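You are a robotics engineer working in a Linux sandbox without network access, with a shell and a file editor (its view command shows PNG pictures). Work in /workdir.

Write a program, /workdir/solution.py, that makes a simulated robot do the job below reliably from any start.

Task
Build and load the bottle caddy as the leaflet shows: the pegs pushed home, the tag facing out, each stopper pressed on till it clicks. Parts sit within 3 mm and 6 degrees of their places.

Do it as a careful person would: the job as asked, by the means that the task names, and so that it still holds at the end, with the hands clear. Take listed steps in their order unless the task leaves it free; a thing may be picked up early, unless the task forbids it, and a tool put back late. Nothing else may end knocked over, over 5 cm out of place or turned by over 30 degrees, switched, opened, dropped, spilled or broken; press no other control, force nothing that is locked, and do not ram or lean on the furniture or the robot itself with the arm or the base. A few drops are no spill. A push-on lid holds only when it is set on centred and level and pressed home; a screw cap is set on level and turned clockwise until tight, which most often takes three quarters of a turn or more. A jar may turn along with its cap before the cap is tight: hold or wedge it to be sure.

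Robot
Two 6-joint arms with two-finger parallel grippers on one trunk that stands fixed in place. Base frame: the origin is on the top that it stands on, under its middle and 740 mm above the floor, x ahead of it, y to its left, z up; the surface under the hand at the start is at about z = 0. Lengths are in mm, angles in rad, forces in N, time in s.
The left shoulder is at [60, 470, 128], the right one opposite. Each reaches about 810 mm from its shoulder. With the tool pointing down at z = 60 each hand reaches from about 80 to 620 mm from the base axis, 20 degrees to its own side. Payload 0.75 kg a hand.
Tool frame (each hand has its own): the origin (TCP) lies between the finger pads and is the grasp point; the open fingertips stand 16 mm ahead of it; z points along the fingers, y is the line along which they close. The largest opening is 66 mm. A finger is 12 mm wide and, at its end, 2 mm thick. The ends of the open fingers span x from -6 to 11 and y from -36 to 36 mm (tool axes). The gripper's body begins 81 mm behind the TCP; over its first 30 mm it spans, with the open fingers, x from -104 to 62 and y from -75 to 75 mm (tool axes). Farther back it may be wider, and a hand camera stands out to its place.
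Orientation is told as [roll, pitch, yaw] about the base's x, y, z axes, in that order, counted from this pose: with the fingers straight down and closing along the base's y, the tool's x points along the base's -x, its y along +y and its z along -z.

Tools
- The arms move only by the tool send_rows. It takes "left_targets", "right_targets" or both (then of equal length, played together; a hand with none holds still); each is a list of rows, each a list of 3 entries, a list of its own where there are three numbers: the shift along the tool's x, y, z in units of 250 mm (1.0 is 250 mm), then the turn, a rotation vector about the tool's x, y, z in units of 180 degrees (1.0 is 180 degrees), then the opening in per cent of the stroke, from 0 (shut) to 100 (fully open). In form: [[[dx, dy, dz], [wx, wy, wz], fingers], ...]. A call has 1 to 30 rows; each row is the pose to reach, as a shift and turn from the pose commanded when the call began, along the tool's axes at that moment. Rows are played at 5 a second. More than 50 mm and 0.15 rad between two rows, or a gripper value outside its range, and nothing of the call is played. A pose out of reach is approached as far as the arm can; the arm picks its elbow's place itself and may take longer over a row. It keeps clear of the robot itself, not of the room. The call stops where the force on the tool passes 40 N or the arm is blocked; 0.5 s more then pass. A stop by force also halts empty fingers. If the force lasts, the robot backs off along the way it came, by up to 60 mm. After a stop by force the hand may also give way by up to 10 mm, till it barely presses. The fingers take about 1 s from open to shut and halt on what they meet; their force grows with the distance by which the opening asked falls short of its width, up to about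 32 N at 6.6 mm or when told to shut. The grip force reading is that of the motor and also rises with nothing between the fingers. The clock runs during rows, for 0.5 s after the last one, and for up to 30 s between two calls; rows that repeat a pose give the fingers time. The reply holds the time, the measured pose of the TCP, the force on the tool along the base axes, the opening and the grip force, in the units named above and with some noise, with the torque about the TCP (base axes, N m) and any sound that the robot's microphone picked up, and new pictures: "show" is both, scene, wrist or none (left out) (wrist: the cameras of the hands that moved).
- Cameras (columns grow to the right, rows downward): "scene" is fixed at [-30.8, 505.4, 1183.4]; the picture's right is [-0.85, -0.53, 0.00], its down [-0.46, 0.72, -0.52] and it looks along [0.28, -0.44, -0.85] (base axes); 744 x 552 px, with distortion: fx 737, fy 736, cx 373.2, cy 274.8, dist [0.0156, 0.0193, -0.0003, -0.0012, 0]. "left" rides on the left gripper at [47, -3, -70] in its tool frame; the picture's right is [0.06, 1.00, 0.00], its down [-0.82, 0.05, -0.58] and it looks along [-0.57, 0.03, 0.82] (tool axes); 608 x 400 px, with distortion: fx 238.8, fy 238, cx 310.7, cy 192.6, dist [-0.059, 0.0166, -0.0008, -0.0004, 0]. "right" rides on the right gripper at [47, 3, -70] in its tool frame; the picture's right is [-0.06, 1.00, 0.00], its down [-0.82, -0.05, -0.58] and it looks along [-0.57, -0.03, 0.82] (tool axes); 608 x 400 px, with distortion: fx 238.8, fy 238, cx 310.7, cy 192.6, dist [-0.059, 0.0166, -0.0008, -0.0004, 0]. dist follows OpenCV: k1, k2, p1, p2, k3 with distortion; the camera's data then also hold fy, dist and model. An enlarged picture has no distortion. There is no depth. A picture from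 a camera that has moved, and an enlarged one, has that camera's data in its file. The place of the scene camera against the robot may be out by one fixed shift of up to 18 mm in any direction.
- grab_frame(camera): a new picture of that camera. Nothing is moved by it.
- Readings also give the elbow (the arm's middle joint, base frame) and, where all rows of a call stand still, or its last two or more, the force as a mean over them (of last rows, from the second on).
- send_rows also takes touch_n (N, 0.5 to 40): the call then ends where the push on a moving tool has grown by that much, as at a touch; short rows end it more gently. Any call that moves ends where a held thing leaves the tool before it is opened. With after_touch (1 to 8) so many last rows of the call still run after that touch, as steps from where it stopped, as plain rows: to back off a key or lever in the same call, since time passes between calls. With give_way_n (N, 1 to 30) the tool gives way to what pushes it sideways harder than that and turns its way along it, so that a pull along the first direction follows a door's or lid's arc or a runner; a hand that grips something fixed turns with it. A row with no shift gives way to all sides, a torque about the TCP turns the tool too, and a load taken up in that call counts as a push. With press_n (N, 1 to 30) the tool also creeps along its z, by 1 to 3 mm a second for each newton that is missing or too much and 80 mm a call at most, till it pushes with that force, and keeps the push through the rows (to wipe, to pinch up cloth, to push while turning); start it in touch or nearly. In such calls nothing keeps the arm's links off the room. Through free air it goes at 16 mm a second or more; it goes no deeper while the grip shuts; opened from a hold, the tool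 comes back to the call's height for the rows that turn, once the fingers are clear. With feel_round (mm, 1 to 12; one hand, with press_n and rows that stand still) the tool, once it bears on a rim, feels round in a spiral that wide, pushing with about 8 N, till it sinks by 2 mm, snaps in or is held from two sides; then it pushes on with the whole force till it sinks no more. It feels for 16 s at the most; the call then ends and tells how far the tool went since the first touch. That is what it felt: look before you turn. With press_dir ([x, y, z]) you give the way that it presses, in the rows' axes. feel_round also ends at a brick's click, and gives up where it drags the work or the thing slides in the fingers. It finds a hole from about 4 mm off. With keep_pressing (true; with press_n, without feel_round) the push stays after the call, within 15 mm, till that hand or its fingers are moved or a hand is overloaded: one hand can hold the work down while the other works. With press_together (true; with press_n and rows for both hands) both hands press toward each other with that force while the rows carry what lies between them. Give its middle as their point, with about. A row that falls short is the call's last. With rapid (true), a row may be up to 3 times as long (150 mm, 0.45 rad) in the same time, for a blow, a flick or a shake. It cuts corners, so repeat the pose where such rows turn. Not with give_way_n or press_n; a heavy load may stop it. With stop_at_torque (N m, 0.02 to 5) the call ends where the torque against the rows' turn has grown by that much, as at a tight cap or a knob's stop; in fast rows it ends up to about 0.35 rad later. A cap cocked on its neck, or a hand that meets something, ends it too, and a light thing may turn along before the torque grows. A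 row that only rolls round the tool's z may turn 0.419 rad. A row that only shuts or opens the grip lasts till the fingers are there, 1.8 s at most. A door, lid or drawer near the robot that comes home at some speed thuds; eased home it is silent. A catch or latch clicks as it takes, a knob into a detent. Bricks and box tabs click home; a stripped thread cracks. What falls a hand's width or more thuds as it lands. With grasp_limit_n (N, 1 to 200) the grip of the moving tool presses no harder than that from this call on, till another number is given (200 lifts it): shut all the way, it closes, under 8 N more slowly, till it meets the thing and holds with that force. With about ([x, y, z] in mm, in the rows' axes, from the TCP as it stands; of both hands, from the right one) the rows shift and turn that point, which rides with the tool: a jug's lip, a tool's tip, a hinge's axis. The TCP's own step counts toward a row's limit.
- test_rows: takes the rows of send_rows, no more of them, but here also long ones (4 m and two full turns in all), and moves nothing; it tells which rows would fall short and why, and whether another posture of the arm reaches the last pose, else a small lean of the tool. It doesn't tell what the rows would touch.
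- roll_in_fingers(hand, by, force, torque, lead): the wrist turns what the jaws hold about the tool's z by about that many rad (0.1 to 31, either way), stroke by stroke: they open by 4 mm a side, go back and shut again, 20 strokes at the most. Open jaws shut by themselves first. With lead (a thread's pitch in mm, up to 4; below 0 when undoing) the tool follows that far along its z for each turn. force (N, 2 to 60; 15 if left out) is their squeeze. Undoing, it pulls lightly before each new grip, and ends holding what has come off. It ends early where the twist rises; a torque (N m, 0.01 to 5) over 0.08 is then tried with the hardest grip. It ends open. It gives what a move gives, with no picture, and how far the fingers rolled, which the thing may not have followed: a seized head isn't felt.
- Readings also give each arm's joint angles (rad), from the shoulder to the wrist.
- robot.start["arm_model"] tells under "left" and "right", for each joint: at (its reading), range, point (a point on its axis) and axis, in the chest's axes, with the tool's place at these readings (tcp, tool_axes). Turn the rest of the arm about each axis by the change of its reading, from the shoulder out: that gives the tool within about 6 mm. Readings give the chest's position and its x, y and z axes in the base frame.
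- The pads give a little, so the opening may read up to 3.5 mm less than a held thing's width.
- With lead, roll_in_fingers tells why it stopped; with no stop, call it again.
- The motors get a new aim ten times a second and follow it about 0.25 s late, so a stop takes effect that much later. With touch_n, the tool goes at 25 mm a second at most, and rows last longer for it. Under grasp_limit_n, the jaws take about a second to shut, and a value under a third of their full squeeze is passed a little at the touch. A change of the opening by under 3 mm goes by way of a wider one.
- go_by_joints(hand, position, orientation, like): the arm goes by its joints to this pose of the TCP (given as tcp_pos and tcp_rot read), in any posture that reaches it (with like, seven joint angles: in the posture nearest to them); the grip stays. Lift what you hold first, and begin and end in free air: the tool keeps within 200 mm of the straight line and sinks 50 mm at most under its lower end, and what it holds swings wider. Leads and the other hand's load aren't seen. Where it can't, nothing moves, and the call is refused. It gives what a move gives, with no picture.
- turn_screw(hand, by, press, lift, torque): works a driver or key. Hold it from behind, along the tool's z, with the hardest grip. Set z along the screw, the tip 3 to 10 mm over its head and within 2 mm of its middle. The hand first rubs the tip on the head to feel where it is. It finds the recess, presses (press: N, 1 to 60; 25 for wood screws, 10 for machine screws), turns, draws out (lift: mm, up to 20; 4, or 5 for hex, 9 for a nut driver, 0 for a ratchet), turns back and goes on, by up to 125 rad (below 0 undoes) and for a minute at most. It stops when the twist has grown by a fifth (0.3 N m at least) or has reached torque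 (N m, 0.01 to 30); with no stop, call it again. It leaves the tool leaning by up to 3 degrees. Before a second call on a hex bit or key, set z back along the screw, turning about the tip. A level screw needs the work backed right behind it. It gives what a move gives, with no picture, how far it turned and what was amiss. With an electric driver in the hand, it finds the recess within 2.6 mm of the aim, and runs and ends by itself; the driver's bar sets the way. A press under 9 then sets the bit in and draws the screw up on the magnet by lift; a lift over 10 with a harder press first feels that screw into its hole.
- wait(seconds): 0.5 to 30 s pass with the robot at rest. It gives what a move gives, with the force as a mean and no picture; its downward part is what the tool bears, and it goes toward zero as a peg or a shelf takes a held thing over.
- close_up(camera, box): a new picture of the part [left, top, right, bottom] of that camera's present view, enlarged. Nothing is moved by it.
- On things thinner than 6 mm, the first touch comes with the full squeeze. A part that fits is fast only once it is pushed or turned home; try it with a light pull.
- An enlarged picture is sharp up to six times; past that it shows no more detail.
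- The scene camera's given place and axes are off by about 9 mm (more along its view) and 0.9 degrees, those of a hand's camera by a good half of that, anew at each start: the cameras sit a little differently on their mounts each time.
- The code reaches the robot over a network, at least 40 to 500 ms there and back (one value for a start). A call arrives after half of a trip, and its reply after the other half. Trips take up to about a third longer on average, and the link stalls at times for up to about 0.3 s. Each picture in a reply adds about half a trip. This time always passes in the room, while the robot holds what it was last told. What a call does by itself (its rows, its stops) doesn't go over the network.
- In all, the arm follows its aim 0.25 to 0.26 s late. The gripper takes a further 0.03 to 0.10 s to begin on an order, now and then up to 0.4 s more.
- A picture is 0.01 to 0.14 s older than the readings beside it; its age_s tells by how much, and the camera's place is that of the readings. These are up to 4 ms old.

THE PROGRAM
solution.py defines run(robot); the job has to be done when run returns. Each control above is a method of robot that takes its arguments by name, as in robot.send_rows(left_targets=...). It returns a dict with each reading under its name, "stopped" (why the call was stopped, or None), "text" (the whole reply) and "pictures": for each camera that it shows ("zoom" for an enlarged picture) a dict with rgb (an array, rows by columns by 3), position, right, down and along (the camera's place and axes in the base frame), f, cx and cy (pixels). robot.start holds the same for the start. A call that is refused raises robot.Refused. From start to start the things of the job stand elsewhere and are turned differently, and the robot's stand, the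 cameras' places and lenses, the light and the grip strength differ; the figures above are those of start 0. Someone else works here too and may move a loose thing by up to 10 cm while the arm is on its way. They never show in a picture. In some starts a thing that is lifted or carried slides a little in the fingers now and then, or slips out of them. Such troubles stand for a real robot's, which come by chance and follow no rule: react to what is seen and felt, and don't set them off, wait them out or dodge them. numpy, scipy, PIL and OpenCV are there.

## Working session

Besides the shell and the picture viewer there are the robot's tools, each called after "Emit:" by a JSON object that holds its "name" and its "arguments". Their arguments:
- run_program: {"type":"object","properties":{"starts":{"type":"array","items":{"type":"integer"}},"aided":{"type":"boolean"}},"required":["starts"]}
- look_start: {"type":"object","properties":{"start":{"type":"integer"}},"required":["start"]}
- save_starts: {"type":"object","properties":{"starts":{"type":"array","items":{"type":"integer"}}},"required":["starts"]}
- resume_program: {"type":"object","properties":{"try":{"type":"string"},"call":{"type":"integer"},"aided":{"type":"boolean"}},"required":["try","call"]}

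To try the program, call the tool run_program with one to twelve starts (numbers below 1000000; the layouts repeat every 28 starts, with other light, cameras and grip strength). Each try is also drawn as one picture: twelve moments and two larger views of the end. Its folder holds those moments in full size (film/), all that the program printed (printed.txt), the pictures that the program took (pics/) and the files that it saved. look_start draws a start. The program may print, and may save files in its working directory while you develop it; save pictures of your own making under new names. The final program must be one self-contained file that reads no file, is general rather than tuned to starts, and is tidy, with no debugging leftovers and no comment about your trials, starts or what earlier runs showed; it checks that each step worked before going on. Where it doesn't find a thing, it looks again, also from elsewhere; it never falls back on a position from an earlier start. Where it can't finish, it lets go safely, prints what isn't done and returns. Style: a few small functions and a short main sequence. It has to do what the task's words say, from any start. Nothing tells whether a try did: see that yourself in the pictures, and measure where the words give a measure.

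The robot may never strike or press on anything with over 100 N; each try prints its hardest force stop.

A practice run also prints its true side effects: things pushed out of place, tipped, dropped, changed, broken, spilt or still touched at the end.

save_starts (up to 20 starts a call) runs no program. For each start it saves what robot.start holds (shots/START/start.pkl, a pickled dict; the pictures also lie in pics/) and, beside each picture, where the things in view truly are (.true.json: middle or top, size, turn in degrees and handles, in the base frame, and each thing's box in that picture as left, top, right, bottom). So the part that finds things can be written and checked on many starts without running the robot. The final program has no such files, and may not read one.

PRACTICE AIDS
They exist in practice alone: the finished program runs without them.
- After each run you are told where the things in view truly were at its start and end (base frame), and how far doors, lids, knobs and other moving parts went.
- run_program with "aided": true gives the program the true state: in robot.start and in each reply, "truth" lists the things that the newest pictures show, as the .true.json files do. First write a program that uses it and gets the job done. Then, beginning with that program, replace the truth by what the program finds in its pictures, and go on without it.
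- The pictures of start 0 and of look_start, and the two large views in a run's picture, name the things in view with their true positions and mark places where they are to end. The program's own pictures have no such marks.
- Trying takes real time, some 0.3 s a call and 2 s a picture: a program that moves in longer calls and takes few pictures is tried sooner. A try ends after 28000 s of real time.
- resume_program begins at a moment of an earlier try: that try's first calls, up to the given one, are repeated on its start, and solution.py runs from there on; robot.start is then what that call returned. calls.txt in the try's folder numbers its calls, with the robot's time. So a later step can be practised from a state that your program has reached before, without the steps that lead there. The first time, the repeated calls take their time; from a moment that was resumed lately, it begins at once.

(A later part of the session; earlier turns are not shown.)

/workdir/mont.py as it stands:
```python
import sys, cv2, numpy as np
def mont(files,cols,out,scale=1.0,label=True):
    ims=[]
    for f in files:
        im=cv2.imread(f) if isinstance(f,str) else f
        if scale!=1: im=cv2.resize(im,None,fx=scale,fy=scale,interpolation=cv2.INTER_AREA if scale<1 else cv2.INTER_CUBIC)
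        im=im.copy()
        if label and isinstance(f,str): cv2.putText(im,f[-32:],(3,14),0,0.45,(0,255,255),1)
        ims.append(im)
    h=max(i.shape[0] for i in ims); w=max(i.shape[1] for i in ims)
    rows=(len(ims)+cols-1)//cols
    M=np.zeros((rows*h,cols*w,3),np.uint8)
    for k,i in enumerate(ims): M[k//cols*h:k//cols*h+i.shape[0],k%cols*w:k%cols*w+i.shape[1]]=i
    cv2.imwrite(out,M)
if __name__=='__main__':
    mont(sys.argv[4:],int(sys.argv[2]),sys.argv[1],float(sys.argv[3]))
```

View /workdir/v/c.png

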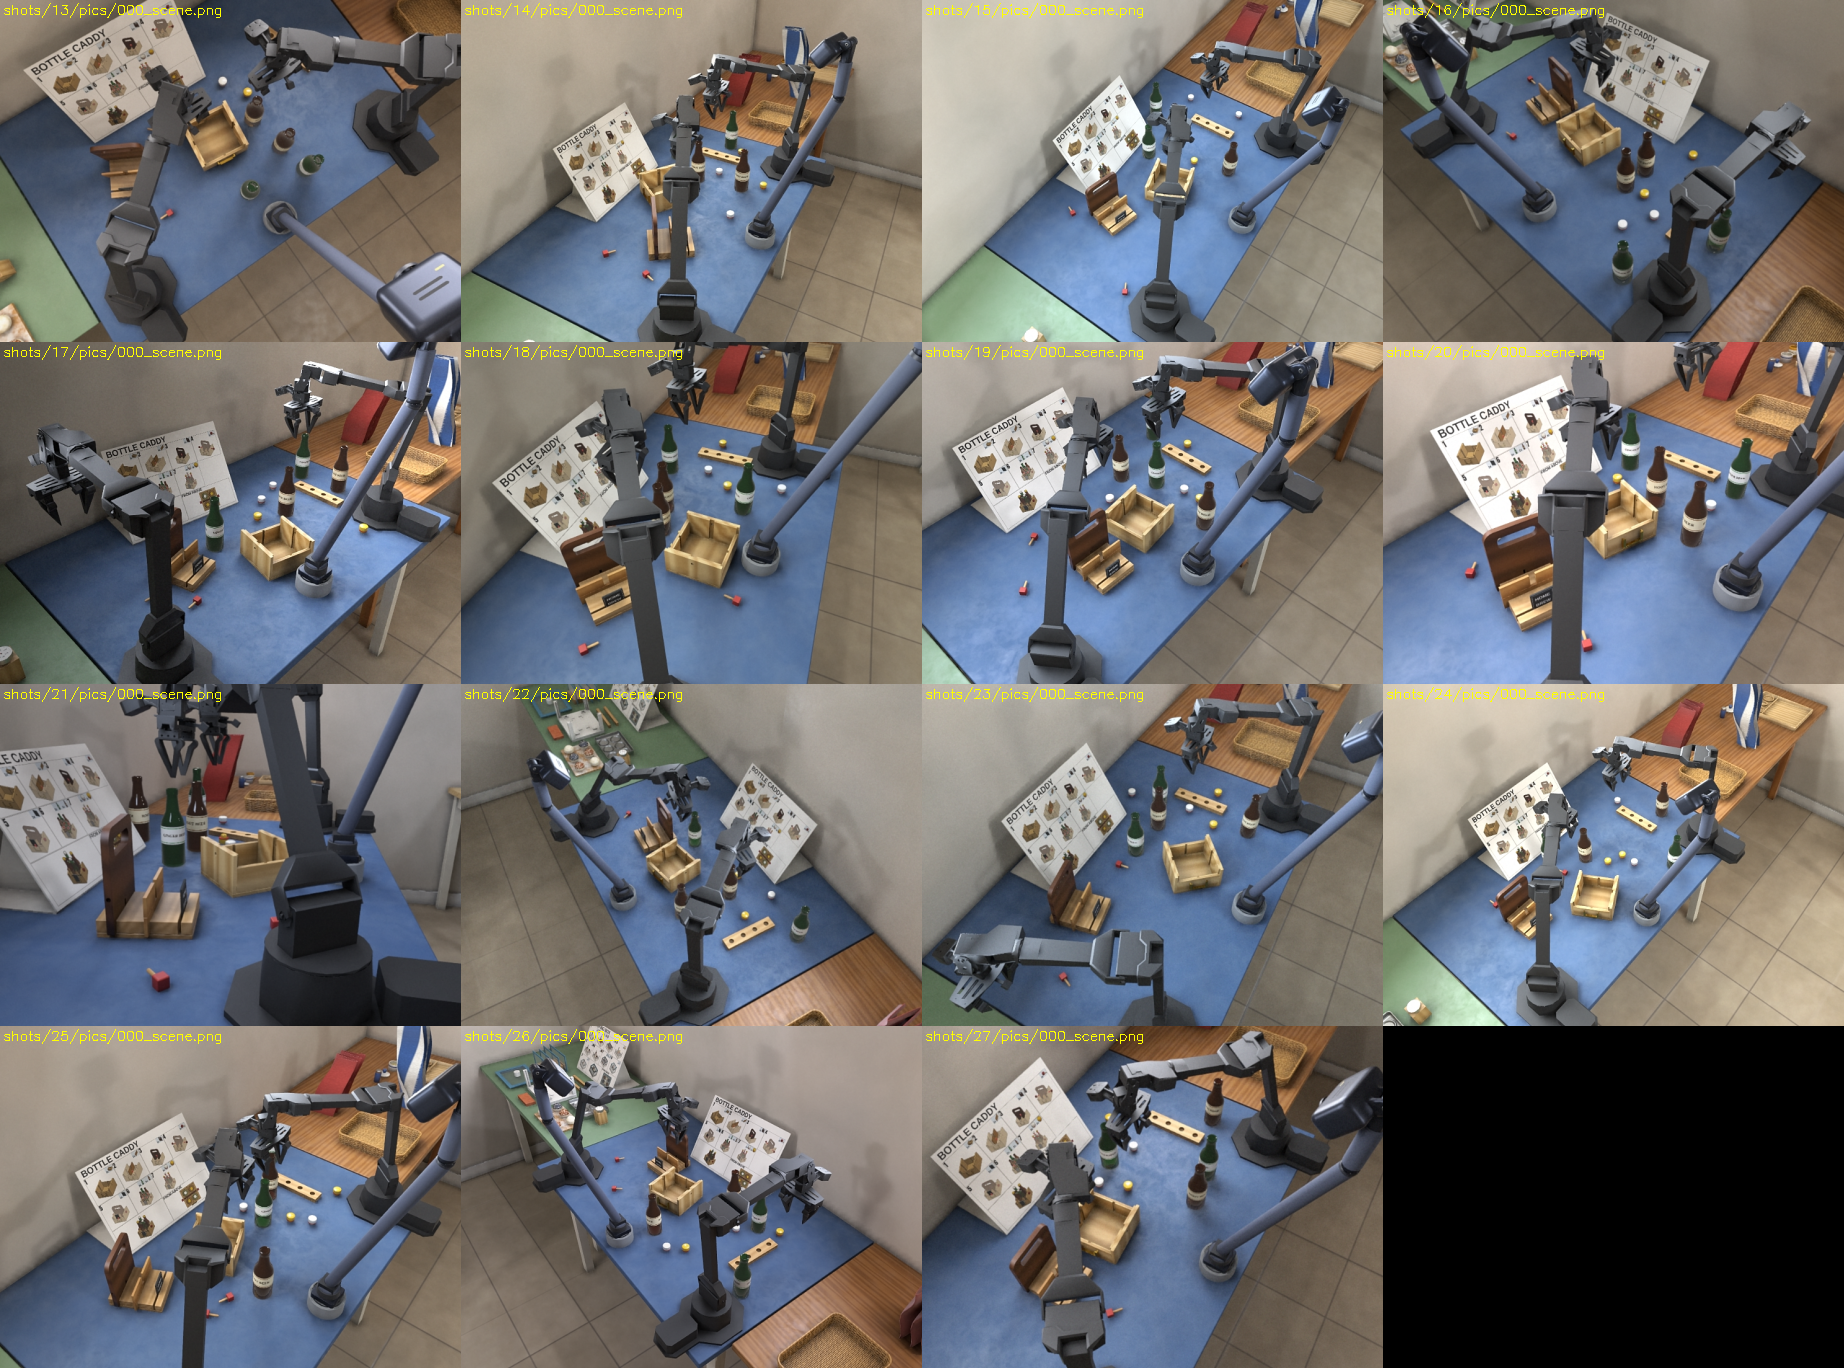

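```bash
cd /workdir; cat > solution.py <<'E'
import numpy as np, cv2, os, sys, time
from scipy.spatial.transform import Rotation as Rot
R0=np.diag([-1.,1,-1])
def rot(rpy): return Rot.from_euler('xyz',rpy).as_matrix()@R0
def run(robot):
    print(os.getcwd(), sys.path, os.listdir('.'), os.path.exists('/workdir/mont.py'))
    print([m for m in dir(robot) if not m.startswith('_')])
    def cu(cam,box):
        r=robot.close_up(camera=cam,box=box)
        print({k:v for k,v in r.items() if k!='pictures'})
        print({a:(b if a!='rgb' else b.shape) for a,b in r['pictures']['zoom'].items()})
    cu('scene',[110,40,370,330])
    cu('scene',[300,230,450,370])
    cu('scene',[110,280,290,450])
    s=robot.start
    p=np.array(s['left_tcp_pos']);R=rot(s['left_tcp_rot'])
    def go(p2,R2,show='none'):
        nonlocal p,R
        d=R.T@(np.array(p2)-p); w=Rot.from_matrix(R.T@R2).as_rotvec()
        n=int(max(np.linalg.norm(d)/40,np.linalg.norm(w)/0.13))+1
        rows=[[(d*k/n/250).tolist(),(w*k/n/np.pi).tolist(),100] for k in range(1,n+1)]
        r=robot.send_rows(left_targets=rows,show=show)
        print(p2,r['text']); print(r.keys())
        p=np.array(p2);R=R2
    go([390,100,290],rot([0,0,0]),'wrist')
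    go([420,70,250],rot([0,-0.4,0]),'wrist')
E
```

```text
(no output)
```

Emit:
{"name": "run_program", "arguments": {"starts": [12], "aided": true}}

```text
start 12: the program ran to its end; ended at 5 s after 5 calls; force stops 0; side effects: none; picture: runs/003_start12/film.png
truly, at the start (base frame, mm): bottle caddy middle [247.0, -33.0, 43.0], turned -118.0 degrees; cross divider middle [363.0, 263.0, 41.0], turned -2.0 degrees; handle board middle [418.0, 261.0, 92.0], turned -92.0 degrees; chalk tag middle [314.0, 265.0, 39.0], turned -92.0 degrees; locking peg middle [190.0, 268.0, 9.0], turned 69.0 degrees; locking peg middle [343.0, 132.0, 9.0], turned 102.0 degrees; small brown bottle middle [232.0, -265.0, 89.0], turned -127.0 degrees; small brown bottle middle [69.0, -278.0, 89.0], turned 53.0 degrees; small green bottle middle [318.0, -200.0, 89.0], turned 95.0 degrees; small green bottle middle [372.0, -289.0, 89.0], turned -179.0 degrees; yellow stopper middle [484.0, -321.0, 14.0], turned -60.0 degrees; yellow stopper middle [362.0, -426.0, 14.0], turned 69.0 degrees; white stopper middle [260.0, -445.0, 14.0], turned 20.0 degrees; white stopper middle [416.0, -74.0, 14.0], turned 176.0 degrees; stopper block middle [288.0, -365.0, 8.0], turned -90.0 degrees; slotted board stand middle [368.0, 262.0, 15.0], turned -92.0 degrees
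truly, at the end (base frame, mm): bottle caddy middle [247.0, -33.0, 43.0], turned -118.0 degrees; cross divider middle [363.0, 263.0, 41.0], turned -2.0 degrees; handle board middle [418.0, 261.0, 92.0], turned -92.0 degrees; chalk tag middle [314.0, 265.0, 39.0], turned -92.0 degrees; locking peg middle [190.0, 268.0, 9.0], turned 69.0 degrees; locking peg middle [343.0, 132.0, 9.0], turned 102.0 degrees; small brown bottle middle [232.0, -265.0, 89.0], turned -127.0 degrees; small brown bottle middle [69.0, -278.0, 89.0], turned 53.0 degrees; small green bottle middle [318.0, -200.0, 89.0], turned 95.0 degrees; small green bottle middle [372.0, -289.0, 89.0], turned -179.0 degrees; yellow stopper middle [484.0, -321.0, 14.0], turned -60.0 degrees; yellow stopper middle [362.0, -426.0, 14.0], turned 69.0 degrees; white stopper middle [260.0, -445.0, 14.0], turned 20.0 degrees; white stopper middle [416.0, -74.0, 14.0], turned 176.0 degrees; leaflet middle [561.0, -63.0, 133.0], turned -86.0 degrees; slotted board stand middle [368.0, 262.0, 15.0], turned -92.0 degrees
.3]
left_moment: [-0.23, -0.11, -0.09]
left_gripper_width: 66.0
left_grasp_force: 0.1
left_joint angles: [0.833, 0.71, 0.0, 0.241, -0.01, 2.187, 0.82]
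left_elbow: [222.0, 292.0, 317.0]
left hand out of reach, approached as far as the arm can: row 10 (row 10: joint 5 at its end (1 is at the shoulder); short by 14.0 mm and 0.0 rad)
right_tcp_pos: [384.9, -434.5, 296.0]
right_tcp_rot: [0.0, 0.014, 0.004]
right_wrist_force: [1.2, 0.5, 1.9]
right_moment: [-0.09, 0.19, 0.0]
right_gripper_width: 66.0
right_grasp_force: 0.1
right_joint angles: [0.108, -0.077, 0.0, 1.433, 0.002, 1.799, 0.105]
right_elbow: [95.8, -465.8, 432.1]
left joints allow a turn about the tool's z of: [3.84, -2.094]
chest position: [0.1, 0.1, 128.0]
chest axes: [[1.0, 0.0, 0.0], [0.0, 1.0, 0.0], [0.0, 0.0, 1.0]]
dict_keys(['stopped', 'text', 'time_s', 'left_tcp_pos', 'left_tcp_rot', 'left_wrist_force', 'left_moment', 'left_gripper_width', 'left_grasp_force', 'left_joint angles', 'left_elbow', 'left hand out of reach, approached as far as the arm can', 'right_tcp_pos', 'right_tcp_rot', 'right_wrist_force', 'right_moment', 'right_gripper_width', 'right_grasp_force', 'right_joint angles', 'right_elbow', "left joints allow a turn about the tool's z of", 'chest position', 'chest axes', 'truth', 'pictures'])
[420, 70, 250] time_s: 4.5
left_tcp_pos: [420.0, 81.4, 236.9]
left_tcp_rot: [0.028, -0.384, -0.016]
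left_wrist_force: [12.3, -18.1, 6.4]
left_moment: [0.06, 0.19, 0.01]
left_gripper_width: 66.0
left_grasp_force: 0.1
left_joint angles: [0.942, 0.476, 0.0, 0.909, -0.321, 1.543, 0.908]
left_elbow: [172.0, 316.0, 367.0]
right_tcp_pos: [385.0, -434.5, 296.0]
right_tcp_rot: [0.0, 0.014, 0.004]
right_wrist_force: [2.4, 0.7, 1.4]
right_moment: [-0.06, 0.16, 0.0]
right_gripper_width: 66.0
right_grasp_force: 0.0
right_joint angles: [0.108, -0.077, 0.0, 1.433, 0.002, 1.799, 0.105]
right_elbow: [95.8, -465.8, 432.1]
left joints allow a turn about the tool's z of: [3.84, -2.094]
chest position: [0.1, 0.1, 128.0]
chest axes: [[1.0, 0.0, 0.0], [0.0, 1.0, 0.0], [0.0, 0.0, 1.0]]
dict_keys(['stopped', 'text', 'time_s', 'left_tcp_pos', 'left_tcp_rot', 'left_wrist_force', 'left_moment', 'left_gripper_width', 'left_grasp_force', 'left_joint angles', 'left_elbow', 'right_tcp_pos', 'right_tcp_rot', 'right_wrist_force', 'right_moment', 'right_gripper_width', 'right_grasp_force', 'right_joint angles', 'right_elbow', "left joints allow a turn about the tool's z of", 'chest position', 'chest axes', 'truth', 'pictures'])
```

```bash
cd /workdir; ls -R runs/003_start12; head -c 3000 runs/003_start12/printed.txt; cat runs/003_start12/calls.txt; cp runs/003_start12/pics/001*.png v/z1.png
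```

```text
runs/003_start12:
calls.txt
film
film.png
pics
printed.txt
solution.py

runs/003_start12/film:
00_0s.png
01_0s.png
02_0s.png
03_0s.png
04_0s.png
05_0s.png
06_5s.png
07_5s.png
08_5s.png
09_5s.png
10_5s.png
11_5s.png

runs/003_start12/pics:
000_left.json
000_left.png
000_right.json
000_right.png
000_scene.json
000_scene.png
001_zoom.json
001_zoom.png
002_zoom.json
002_zoom.png
003_zoom.json
003_zoom.png
004_left.json
004_left.png
005_left.json
005_left.png
['Refused', 'start']
{'stopped': None, 'text': '1.90 times; it has an f, cx and cy of its own', '1.90 times; it has an f, cx and cy of its own': '', 'truth': [{'name': 'bottle caddy', 'centre': [247.0, -33.0, 43.0], 'size': [156.0, 162.0, 86.0], 'yaw': -118.0, 'tilt': 0, 'foot_top_z': [0.0, 86.0]}, {'name': 'cross divider', 'centre': [363.0, 263.0, 41.0], 'size': [6.0, 141.0, 66.0], 'yaw': -2.0, 'tilt': 0, 'foot_top_z': [8.0, 74.0]}, {'name': 'handle board', 'centre': [418.0, 261.0, 92.0], 'size': [137.0, 12.0, 168.0], 'yaw': -92.0, 'tilt': 0, 'foot_top_z': [8.0, 176.0]}, {'name': 'chalk tag', 'centre': [314.0, 265.0, 39.0], 'size': [50.0, 4.0, 62.0], 'yaw': -92.0, 'tilt': 1, 'foot_top_z': [8.0, 70.0]}, {'name': 'locking peg', 'centre': [190.0, 268.0, 9.0], 'size': [43.0, 18.0, 18.0], 'yaw': 69.0, 'tilt': 0, 'foot_top_z': [0.0, 18.0]}, {'name': 'locking peg', 'centre': [343.0, 132.0, 9.0], 'size': [43.0, 18.0, 18.0], 'yaw': 102.0, 'tilt': 0, 'foot_top_z': [0.0, 18.0]}, {'name': 'small brown bottle', 'centre': [232.0, -265.0, 89.0], 'size': [55.0, 55.0, 178.0], 'yaw': -127.0, 'tilt': 0, 'foot_top_z': [0.0, 178.0]}, {'name': 'small brown bottle', 'centre': [69.0, -278.0, 89.0], 'size': [55.0, 55.0, 178.0], 'yaw': 53.0, 'tilt': 0, 'foot_top_z': [0.0, 178.0]}, {'name': 'small green bottle', 'centre': [318.0, -200.0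, 89.0], 'size': [55.0, 55.0, 178.0], 'yaw': 95.0, 'tilt': 0, 'foot_top_z': [0.0, 178.0]}, {'name': 'small green bottle', 'centre': [372.0, -289.0, 89.0], 'size': [55.0, 55.0, 178.0], 'yaw': -179.0, 'tilt': 0, 'foot_top_z': [0.0, 178.0]}, {'name': 'yellow stopper', 'centre': [484.0, -321.0, 14.0], 'size': [28.0, 28.0, 28.0], 'yaw': -60.0, 'tilt': 0, 'foot_top_z': [0.0, 28.0]}, {'name': 'yellow stopper', 'centre': [362.0, -426.0, 14.0], 'size': [28.0, 28.0, 28.0], 'yaw': 69.0, 'tilt': 0, 'foot_top_z': [0.0, 28.0]}, {'name': 'white stopper', 'centre': [260.0, -445.0, 14.0], 'size': [28.0, 28.0, 28.0], 'yaw': 20.0, 'tilt': 0, 'foot_top_z': [0.0, 28.0]}, {'name': 'white stopper', 'centre': [416.0, -74.0, 14.0], 'size': [28.0, 28.0, 28.0], 'yaw': 176.0, 'tilt': 0, 'foot_top_z': [0.0, 28.0]}, {'name': 'stopper block', 'centre': [288.0, -365.0, 8.0], 'size': [44.0, 200.0, 16.0], 'yaw': -90.0, 'tilt': 0, 'foot_top_z': [0.0, 16.0]}, {'name': 'slotted board stand', 'centre': [368.0, 262.0, 15.0], 'size': [120.0, 150.0, 30.0], 'yaw': -92.0, 'tilt': 0, 'foot_top_z': [0.0, 30.0]}]}
{'position': array([-144.3,  501. ,  864.9]), 'right': array([-0.8008, -0.5989,  0.    ]), 'down': array([-0.4411 0.1 s close_up
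2 0.2 s close_up
3 0.3 s close_up
4 3.0 s send_rows
5 4.5 s send_rows
```

View /workdir/v/z1.png

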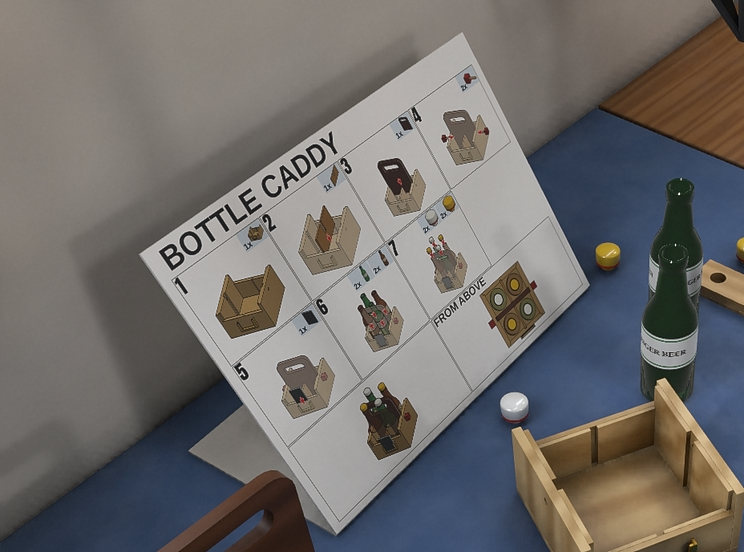

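```bash
cd /workdir; cat > solution.py <<'E'
import numpy as np, cv2
def proj(c,P):
    d=np.array(P,float)-c['position']
    return np.array([c['cx']+c['f']*(d@c['right'])/(d@c['along']),c['cy']+c['f']*(d@c['down'])/(d@c['along'])]), c['f']/(d@c['along'])
def run(robot):
    c=robot.start['pictures']['scene']
    def cu(P,r):
        u,s=proj(c,P); r=max(r*s,46)
        try: robot.close_up(camera='scene',box=[int(max(0,u[0]-r*1.35)),int(max(0,u[1]-r)),int(min(744,u[0]+r*1.35)),int(min(552,u[1]+r))])
        except robot.Refused as e: print(e)
    for t in robot.start['truth']:
        if t['name'] in('bottle caddy','cross divider','handle board','locking peg','white stopper','small brown bottle'):
            cu(t['centre'],max(t['size'])*0.7)
    if abs(c['position'][1]-501)<1:
        for b in ([90,140,214,232],[170,60,294,152],[100,200,224,292],[200,140,324,232]): robot.close_up(camera='scene',box=b)
E
```

```text
(no output)
```

Emit:
{"name": "run_program", "arguments": {"starts": [12,21,1,7], "aided": true}}

```text
start 12: the program ran to its end; ended at 2 s after 13 calls; force stops 0; side effects: none; picture: runs/004_start12/film.png
truly, at the start (base frame, mm): bottle caddy middle [247.0, -33.0, 43.0], turned -118.0 degrees; cross divider middle [363.0, 263.0, 41.0], turned -2.0 degrees; handle board middle [418.0, 261.0, 92.0], turned -92.0 degrees; chalk tag middle [314.0, 265.0, 39.0], turned -92.0 degrees; locking peg middle [190.0, 268.0, 9.0], turned 69.0 degrees; locking peg middle [343.0, 132.0, 9.0], turned 102.0 degrees; small brown bottle middle [232.0, -265.0, 89.0], turned -127.0 degrees; small brown bottle middle [69.0, -278.0, 89.0], turned 53.0 degrees; small green bottle middle [318.0, -200.0, 89.0], turned 95.0 degrees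; small green bottle middle [372.0, -289.0, 89.0], turned -179.0 degrees; yellow stopper middle [484.0, -321.0, 14.0], turned -60.0 degrees; yellow stopper middle [362.0, -426.0, 14.0], turned 69.0 degrees; white stopper middle [260.0, -445.0, 14.0], turned 20.0 degrees; white stopper middle [416.0, -74.0, 14.0], turned 176.0 degrees; stopper block middle [288.0, -365.0, 8.0], turned -90.0 degrees; slotted board stand middle [368.0, 262.0, 15.0], turned -92.0 degrees
truly, at the end (base frame, mm): bottle caddy middle [247.0, -33.0, 43.0], turned -118.0 degrees; cross divider middle [363.0, 263.0, 41.0], turned -2.0 degrees; handle board middle [418.0, 261.0, 92.0], turned -92.0 degrees; chalk tag middle [314.0, 265.0, 39.0], turned -92.0 degrees; locking peg middle [190.0, 268.0, 9.0], turned 69.0 degrees; locking peg middle [343.0, 132.0, 9.0], turned 102.0 degrees; small brown bottle middle [232.0, -265.0, 89.0], turned -127.0 degrees; small brown bottle middle [69.0, -278.0, 89.0], turned 53.0 degrees; small green bottle middle [318.0, -200.0, 89.0], turned 95.0 degrees; small green bottle middle [372.0, -289.0, 89.0], turned -179.0 degrees; yellow stopper middle [484.0, -321.0, 14.0], turned -60.0 degrees; yellow stopper middle [362.0, -426.0, 14.0], turned 69.0 degrees; white stopper middle [260.0, -445.0, 14.0], turned 20.0 degrees; white stopper middle [416.0, -74.0, 14.0], turned 176.0 degrees; stopper block middle [288.0, -365.0, 8.0], turned -90.0 degrees; slotted board stand middle [368.0, 262.0, 15.0], turned -92.0 degrees

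start 21: the program ran to its end; ended at 2 s after 9 calls; force stops 0; side effects: none; picture: runs/004_start21/film.png
truly, at the start (base frame, mm): bottle caddy middle [199.0, 54.0, 43.0], turned 37.0 degrees; cross divider middle [323.0, 293.0, 41.0], turned 9.0 degrees; handle board middle [377.0, 301.0, 92.0], turned -81.0 degrees; chalk tag middle [274.0, 285.0, 39.0], turned -81.0 degrees; locking peg middle [107.0, 273.0, 9.0], turned -161.0 degrees; locking peg middle [261.0, 463.0, 9.0], turned -41.0 degrees; small brown bottle middle [359.0, -136.0, 89.0], turned 89.0 degrees; small brown bottle middle [536.0, -184.0, 89.0], turned -165.0 degrees; small green bottle middle [432.0, -426.0, 89.0], turned -26.0 degrees; small green bottle middle [383.0, -9.0, 89.0], turned -58.0 degrees; yellow stopper middle [300.0, -206.0, 14.0], turned 154.0 degrees; white stopper middle [347.0, -432.0, 14.0], turned -52.0 degrees; white stopper middle [271.0, -145.0, 14.0], turned -120.0 degrees; stopper block middle [264.0, -272.0, 8.0], turned -114.0 degrees; leaflet middle [592.0, 90.0, 133.0], turned -90.0 degrees; slotted board stand middle [328.0, 294.0, 15.0], turned -81.0 degrees
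truly, at the end (base frame, mm): bottle caddy middle [199.0, 54.0, 43.0], turned 37.0 degrees; cross divider middle [323.0, 293.0, 41.0], turned 9.0 degrees; handle board middle [377.0, 301.0, 92.0], turned -81.0 degrees; chalk tag middle [274.0, 285.0, 39.0], turned -81.0 degrees; locking peg middle [107.0, 273.0, 9.0], turned -161.0 degrees; locking peg middle [261.0, 463.0, 9.0], turned -41.0 degrees; small brown bottle middle [359.0, -136.0, 89.0], turned 89.0 degrees; small brown bottle middle [536.0, -184.0, 89.0], turned -165.0 degrees; small green bottle middle [432.0, -426.0, 89.0], turned -26.0 degrees; small green bottle middle [383.0, -9.0, 89.0], turned -58.0 degrees; yellow stopper middle [300.0, -206.0, 14.0], turned 154.0 degrees; white stopper middle [347.0, -432.0, 14.0], turned -52.0 degrees; white stopper middle [271.0, -145.0, 14.0], turned -120.0 degrees; stopper block middle [264.0, -272.0, 8.0], turned -114.0 degrees; leaflet middle [592.0, 90.0, 133.0], turned -90.0 degrees; slotted board stand middle [328.0, 294.0, 15.0], turned -81.0 degrees

start 1: the program ran to its end; ended at 1 s after 9 calls; force stops 0; side effects: none; picture: runs/004_start1/film.png
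truly, at the start (base frame, mm): bottle caddy middle [229.0, 10.0, 43.0], turned 178.0 degrees; cross divider middle [233.0, 312.0, 41.0], turned -8.0 degrees; handle board middle [287.0, 304.0, 92.0], turned -98.0 degrees; chalk tag middle [184.0, 319.0, 39.0], turned -98.0 degrees; locking peg middle [144.0, 169.0, 9.0], turned 143.0 degrees; locking peg middle [274.0, 150.0, 9.0], turned 19.0 degrees; small brown bottle middle [441.0, -197.0, 89.0], turned 155.0 degrees; small brown bottle middle [114.0, -124.0, 89.0], turned 14.0 degrees; small green bottle middle [400.0, -448.0, 89.0], turned -62.0 degrees; small green bottle middle [344.0, -204.0, 89.0], turned 49.0 degrees; yellow stopper middle [300.0, -118.0, 14.0], turned 89.0 degrees; yellow stopper middle [165.0, -283.0, 14.0], turned -119.0 degrees; white stopper middle [218.0, -167.0, 14.0], turned 13.0 degrees; white stopper middle [79.0, -352.0, 14.0], turned 66.0 degrees; leaflet middle [474.0, 151.0, 133.0], turned -80.0 degrees; stopper block middle [238.0, -365.0, 8.0], turned -90.0 degrees
truly, at the end (base frame, mm): bottle caddy middle [229.0, 10.0, 43.0], turned 178.0 degrees; cross divider middle [233.0, 312.0, 41.0], turned -8.0 degrees; handle board middle [287.0, 304.0, 92.0], turned -98.0 degrees; chalk tag middle [184.0, 319.0, 39.0], turned -98.0 degrees; locking peg middle [144.0, 169.0, 9.0], turned 143.0 degrees; locking peg middle [274.0, 150.0, 9.0], turned 19.0 degrees; small brown bottle middle [441.0, -197.0, 89.0], turned 155.0 degrees; small brown bottle middle [114.0, -124.0, 89.0], turned 14.0 degrees; small green bottle middle [400.0, -448.0, 89.0], turned -62.0 degrees; small green bottle middle [344.0, -204.0, 89.0], turned 49.0 degrees; yellow stopper middle [300.0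, -118.0, 14.0], turned 89.0 degrees; yellow stopper middle [165.0, -283.0, 14.0], turned -119.0 degrees; white stopper middle [218.0, -167.0, 14.0], turned 13.0 degrees; white stopper middle [79.0, -352.0, 14.0], turned 66.0 degrees; leaflet middle [474.0, 151.0, 133.0], turned -80.0 degrees; stopper block middle [238.0, -365.0, 8.0], turned -90.0 degrees

start 7: the program ran to its end; ended at 4 s after 9 calls; force stops 0; side effects: none; picture: runs/004_start7/film.png
truly, at the start (base frame, mm): bottle caddy middle [272.0, -18.0, 43.0], turned -116.0 degrees; cross divider middle [328.0, 276.0, 41.0], turned 2.0 degrees; handle board middle [383.0, 278.0, 92.0], turned -88.0 degrees; chalk tag middle [279.0, 274.0, 39.0], turned -88.0 degrees; locking peg middle [187.0, 466.0, 9.0], turned -148.0 degrees; locking peg middle [423.0, 100.0, 9.0], turned 32.0 degrees; small brown bottle middle [209.0, -188.0, 89.0], turned 3.0 degrees; small brown bottle middle [388.0, -196.0, 89.0], turned 52.0 degrees; small green bottle middle [462.0, -287.0, 89.0], turned 105.0 degrees; small green bottle middle [302.0, -479.0, 89.0], turned -97.0 degrees; yellow stopper middle [422.0, -47.0, 14.0], turned 50.0 degrees; yellow stopper middle [361.0, -291.0, 14.0], turned 57.0 degrees; white stopper middle [399.0, -422.0, 14.0], turned -20.0 degrees; white stopper middle [84.0, -192.0, 14.0], turned -2.0 degrees; slotted board stand middle [333.0, 276.0, 15.0], turned -88.0 degrees; stopper block middle [338.0, -365.0, 8.0], turned -90.0 degrees
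truly, at the end (base frame, mm): bottle caddy middle [272.0, -18.0, 43.0], turned -116.0 degrees; cross divider middle [328.0, 276.0, 41.0], turned 2.0 degrees; handle board middle [383.0, 278.0, 92.0], turned -88.0 degrees; chalk tag middle [279.0, 274.0, 39.0], turned -88.0 degrees; locking peg middle [187.0, 466.0, 9.0], turned -148.0 degrees; locking peg middle [423.0, 100.0, 9.0], turned 32.0 degrees; small brown bottle middle [209.0, -188.0, 89.0], turned 3.0 degrees; small brown bottle middle [388.0, -196.0, 89.0], turned 52.0 degrees; small green bottle middle [462.0, -287.0, 89.0], turned 105.0 degrees; small green bottle middle [302.0, -479.0, 89.0], turned -97.0 degrees; yellow stopper middle [422.0, -47.0, 14.0], turned 50.0 degrees; yellow stopper middle [361.0, -291.0, 14.0], turned 57.0 degrees; white stopper middle [399.0, -422.0, 14.0], turned -20.0 degrees; white stopper middle [84.0, -192.0, 14.0], turned -2.0 degrees; slotted board stand middle [333.0, 276.0, 15.0], turned -88.0 degrees; stopper block middle [338.0, -365.0, 8.0], turned -90.0 degrees
```

```bash
cd /workdir; python3 mont.py v/a.png 2 1 runs/004_start12/pics/01[0-3]_zoom.png; python3 mont.py v/b.png 3 0.85 runs/004_start12/pics/00[12348]_zoom.png runs/004_start1/pics/001_zoom.png;  python3 mont.py v/c.png 3 0.85 runs/004_start21/pics/00[12356]_zoom.png runs/004_start7/pics/001_zoom.png
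```

```text
(no output)
```

View /workdir/v/a.png

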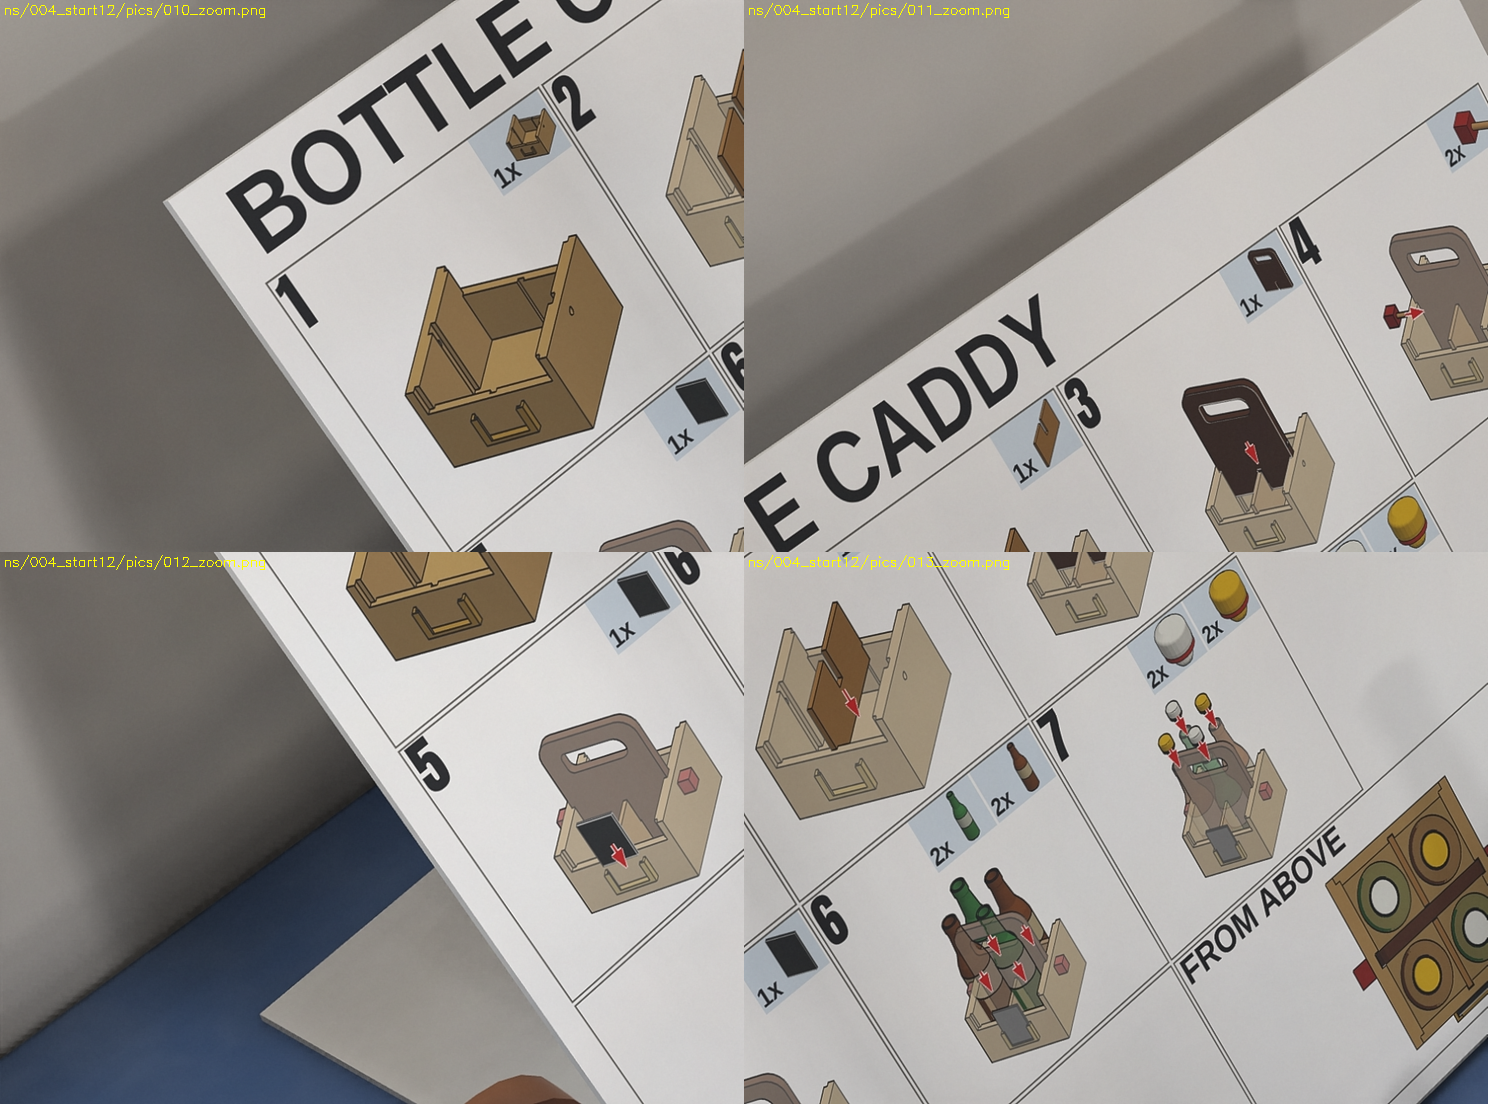

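View /workdir/v/b.png

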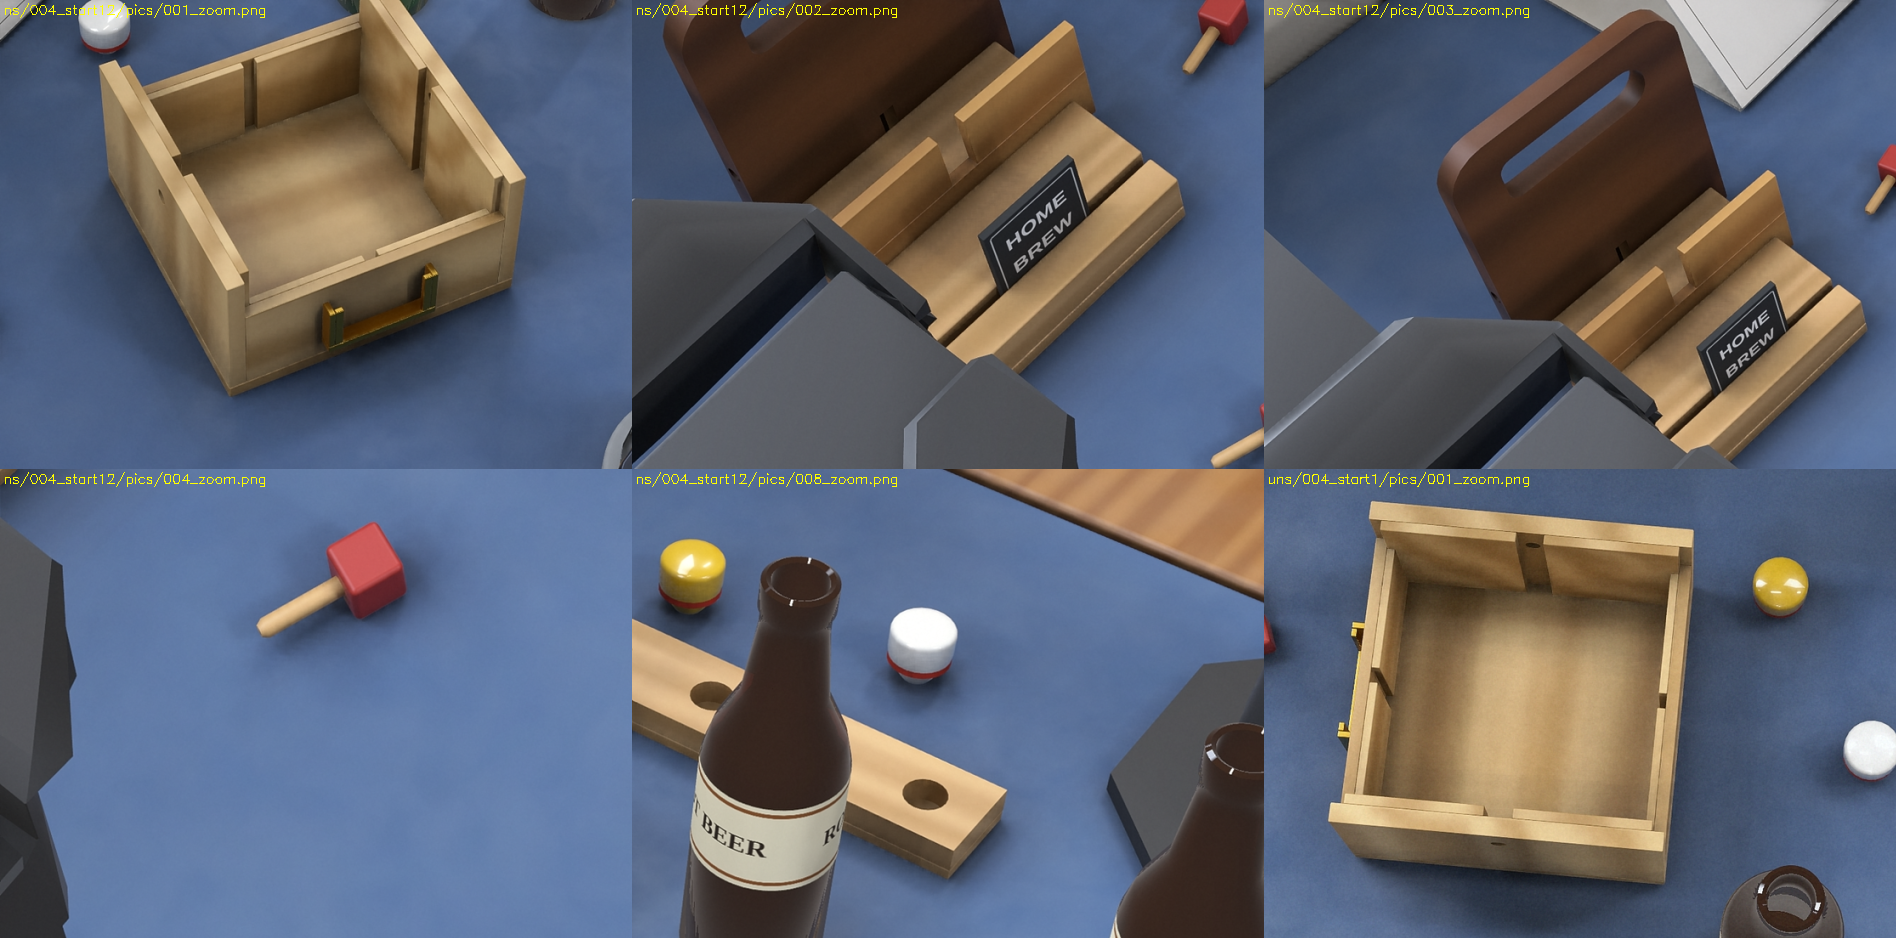

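View /workdir/v/c.png

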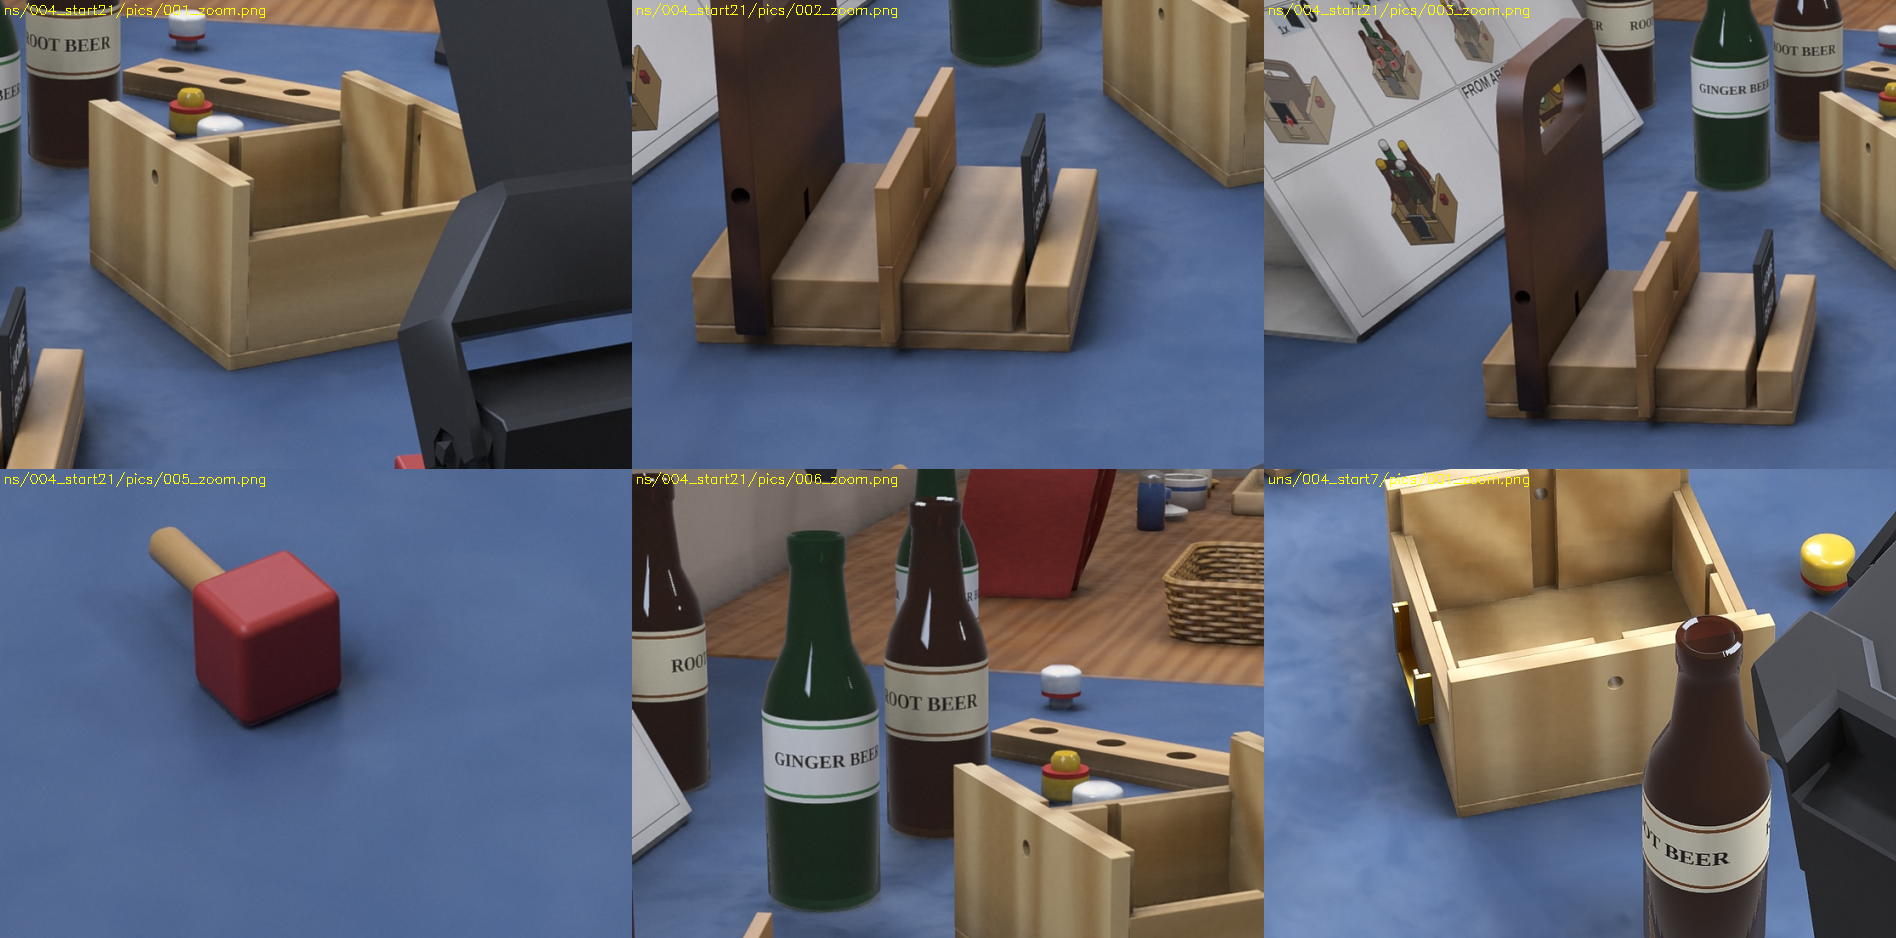

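```bash
cd /workdir; python3 - <<'E'
import json,pickle,numpy as np,cv2
from mont import mont
sizes={}
ims=[]
for s in range(28):
    T={}
    for c in ['scene','left','right']:
        for t in json.load(open(f'shots/{s}/pics/000_{c}.true.json'))['things']:
            T[(t['name'],tuple(t['centre']))]=t
    for t in T.values():
        sizes.setdefault(t['name'],set()).add(tuple(t['size']))
        if t['tilt']>2 or set(t)-{'name','centre','size','yaw','tilt','foot_top_z','box'}: print(s,t)
print(sizes)
E
python3 - <<'E'
import sys; sys.path.insert(0,'/workdir')
import cv2,numpy as np
from mont import mont
ims=[]
for s in range(28):
    im=cv2.imread(f'/workdir/shots/{s}/pics/000_left.png')
    ims.append(cv2.rotate(im,cv2.ROTATE_180))
mont(ims[:12],4,'/workdir/v/a.png',0.78)
E
```

```text
13 {'name': 'yellow stopper', 'centre': [415.0, -440.0, 14.0], 'size': [28.0, 28.0, 28.0], 'yaw': -7.0, 'tilt': 180, 'foot_top_z': [0.0, 28.0], 'box': [116, 154, 142, 176]}
21 {'name': 'yellow stopper', 'centre': [300.0, -206.0, 14.0], 'size': [28.0, 28.0, 28.0], 'yaw': 154.0, 'tilt': 180, 'foot_top_z': [0.0, 28.0], 'box': [232, 59, 260, 87]}
{'bottle caddy': {(156.0, 162.0, 86.0)}, 'cross divider': {(6.0, 141.0, 66.0)}, 'handle board': {(137.0, 12.0, 168.0)}, 'chalk tag': {(50.0, 4.0, 62.0)}, 'locking peg': {(43.0, 18.0, 18.0)}, 'small brown bottle': {(55.0, 55.0, 178.0)}, 'small green bottle': {(55.0, 55.0, 178.0)}, 'yellow stopper': {(28.0, 28.0, 28.0)}, 'white stopper': {(28.0, 28.0, 28.0)}, 'slotted board stand': {(120.0, 150.0, 30.0)}, 'leaflet': {(420.0, 193.0, 265.0)}, 'stopper block': {(44.0, 200.0, 16.0)}, 'dial thermometer': {(42.0, 42.0, 72.0)}, 'thermometer block': {(48.0, 48.0, 65.0)}}
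```

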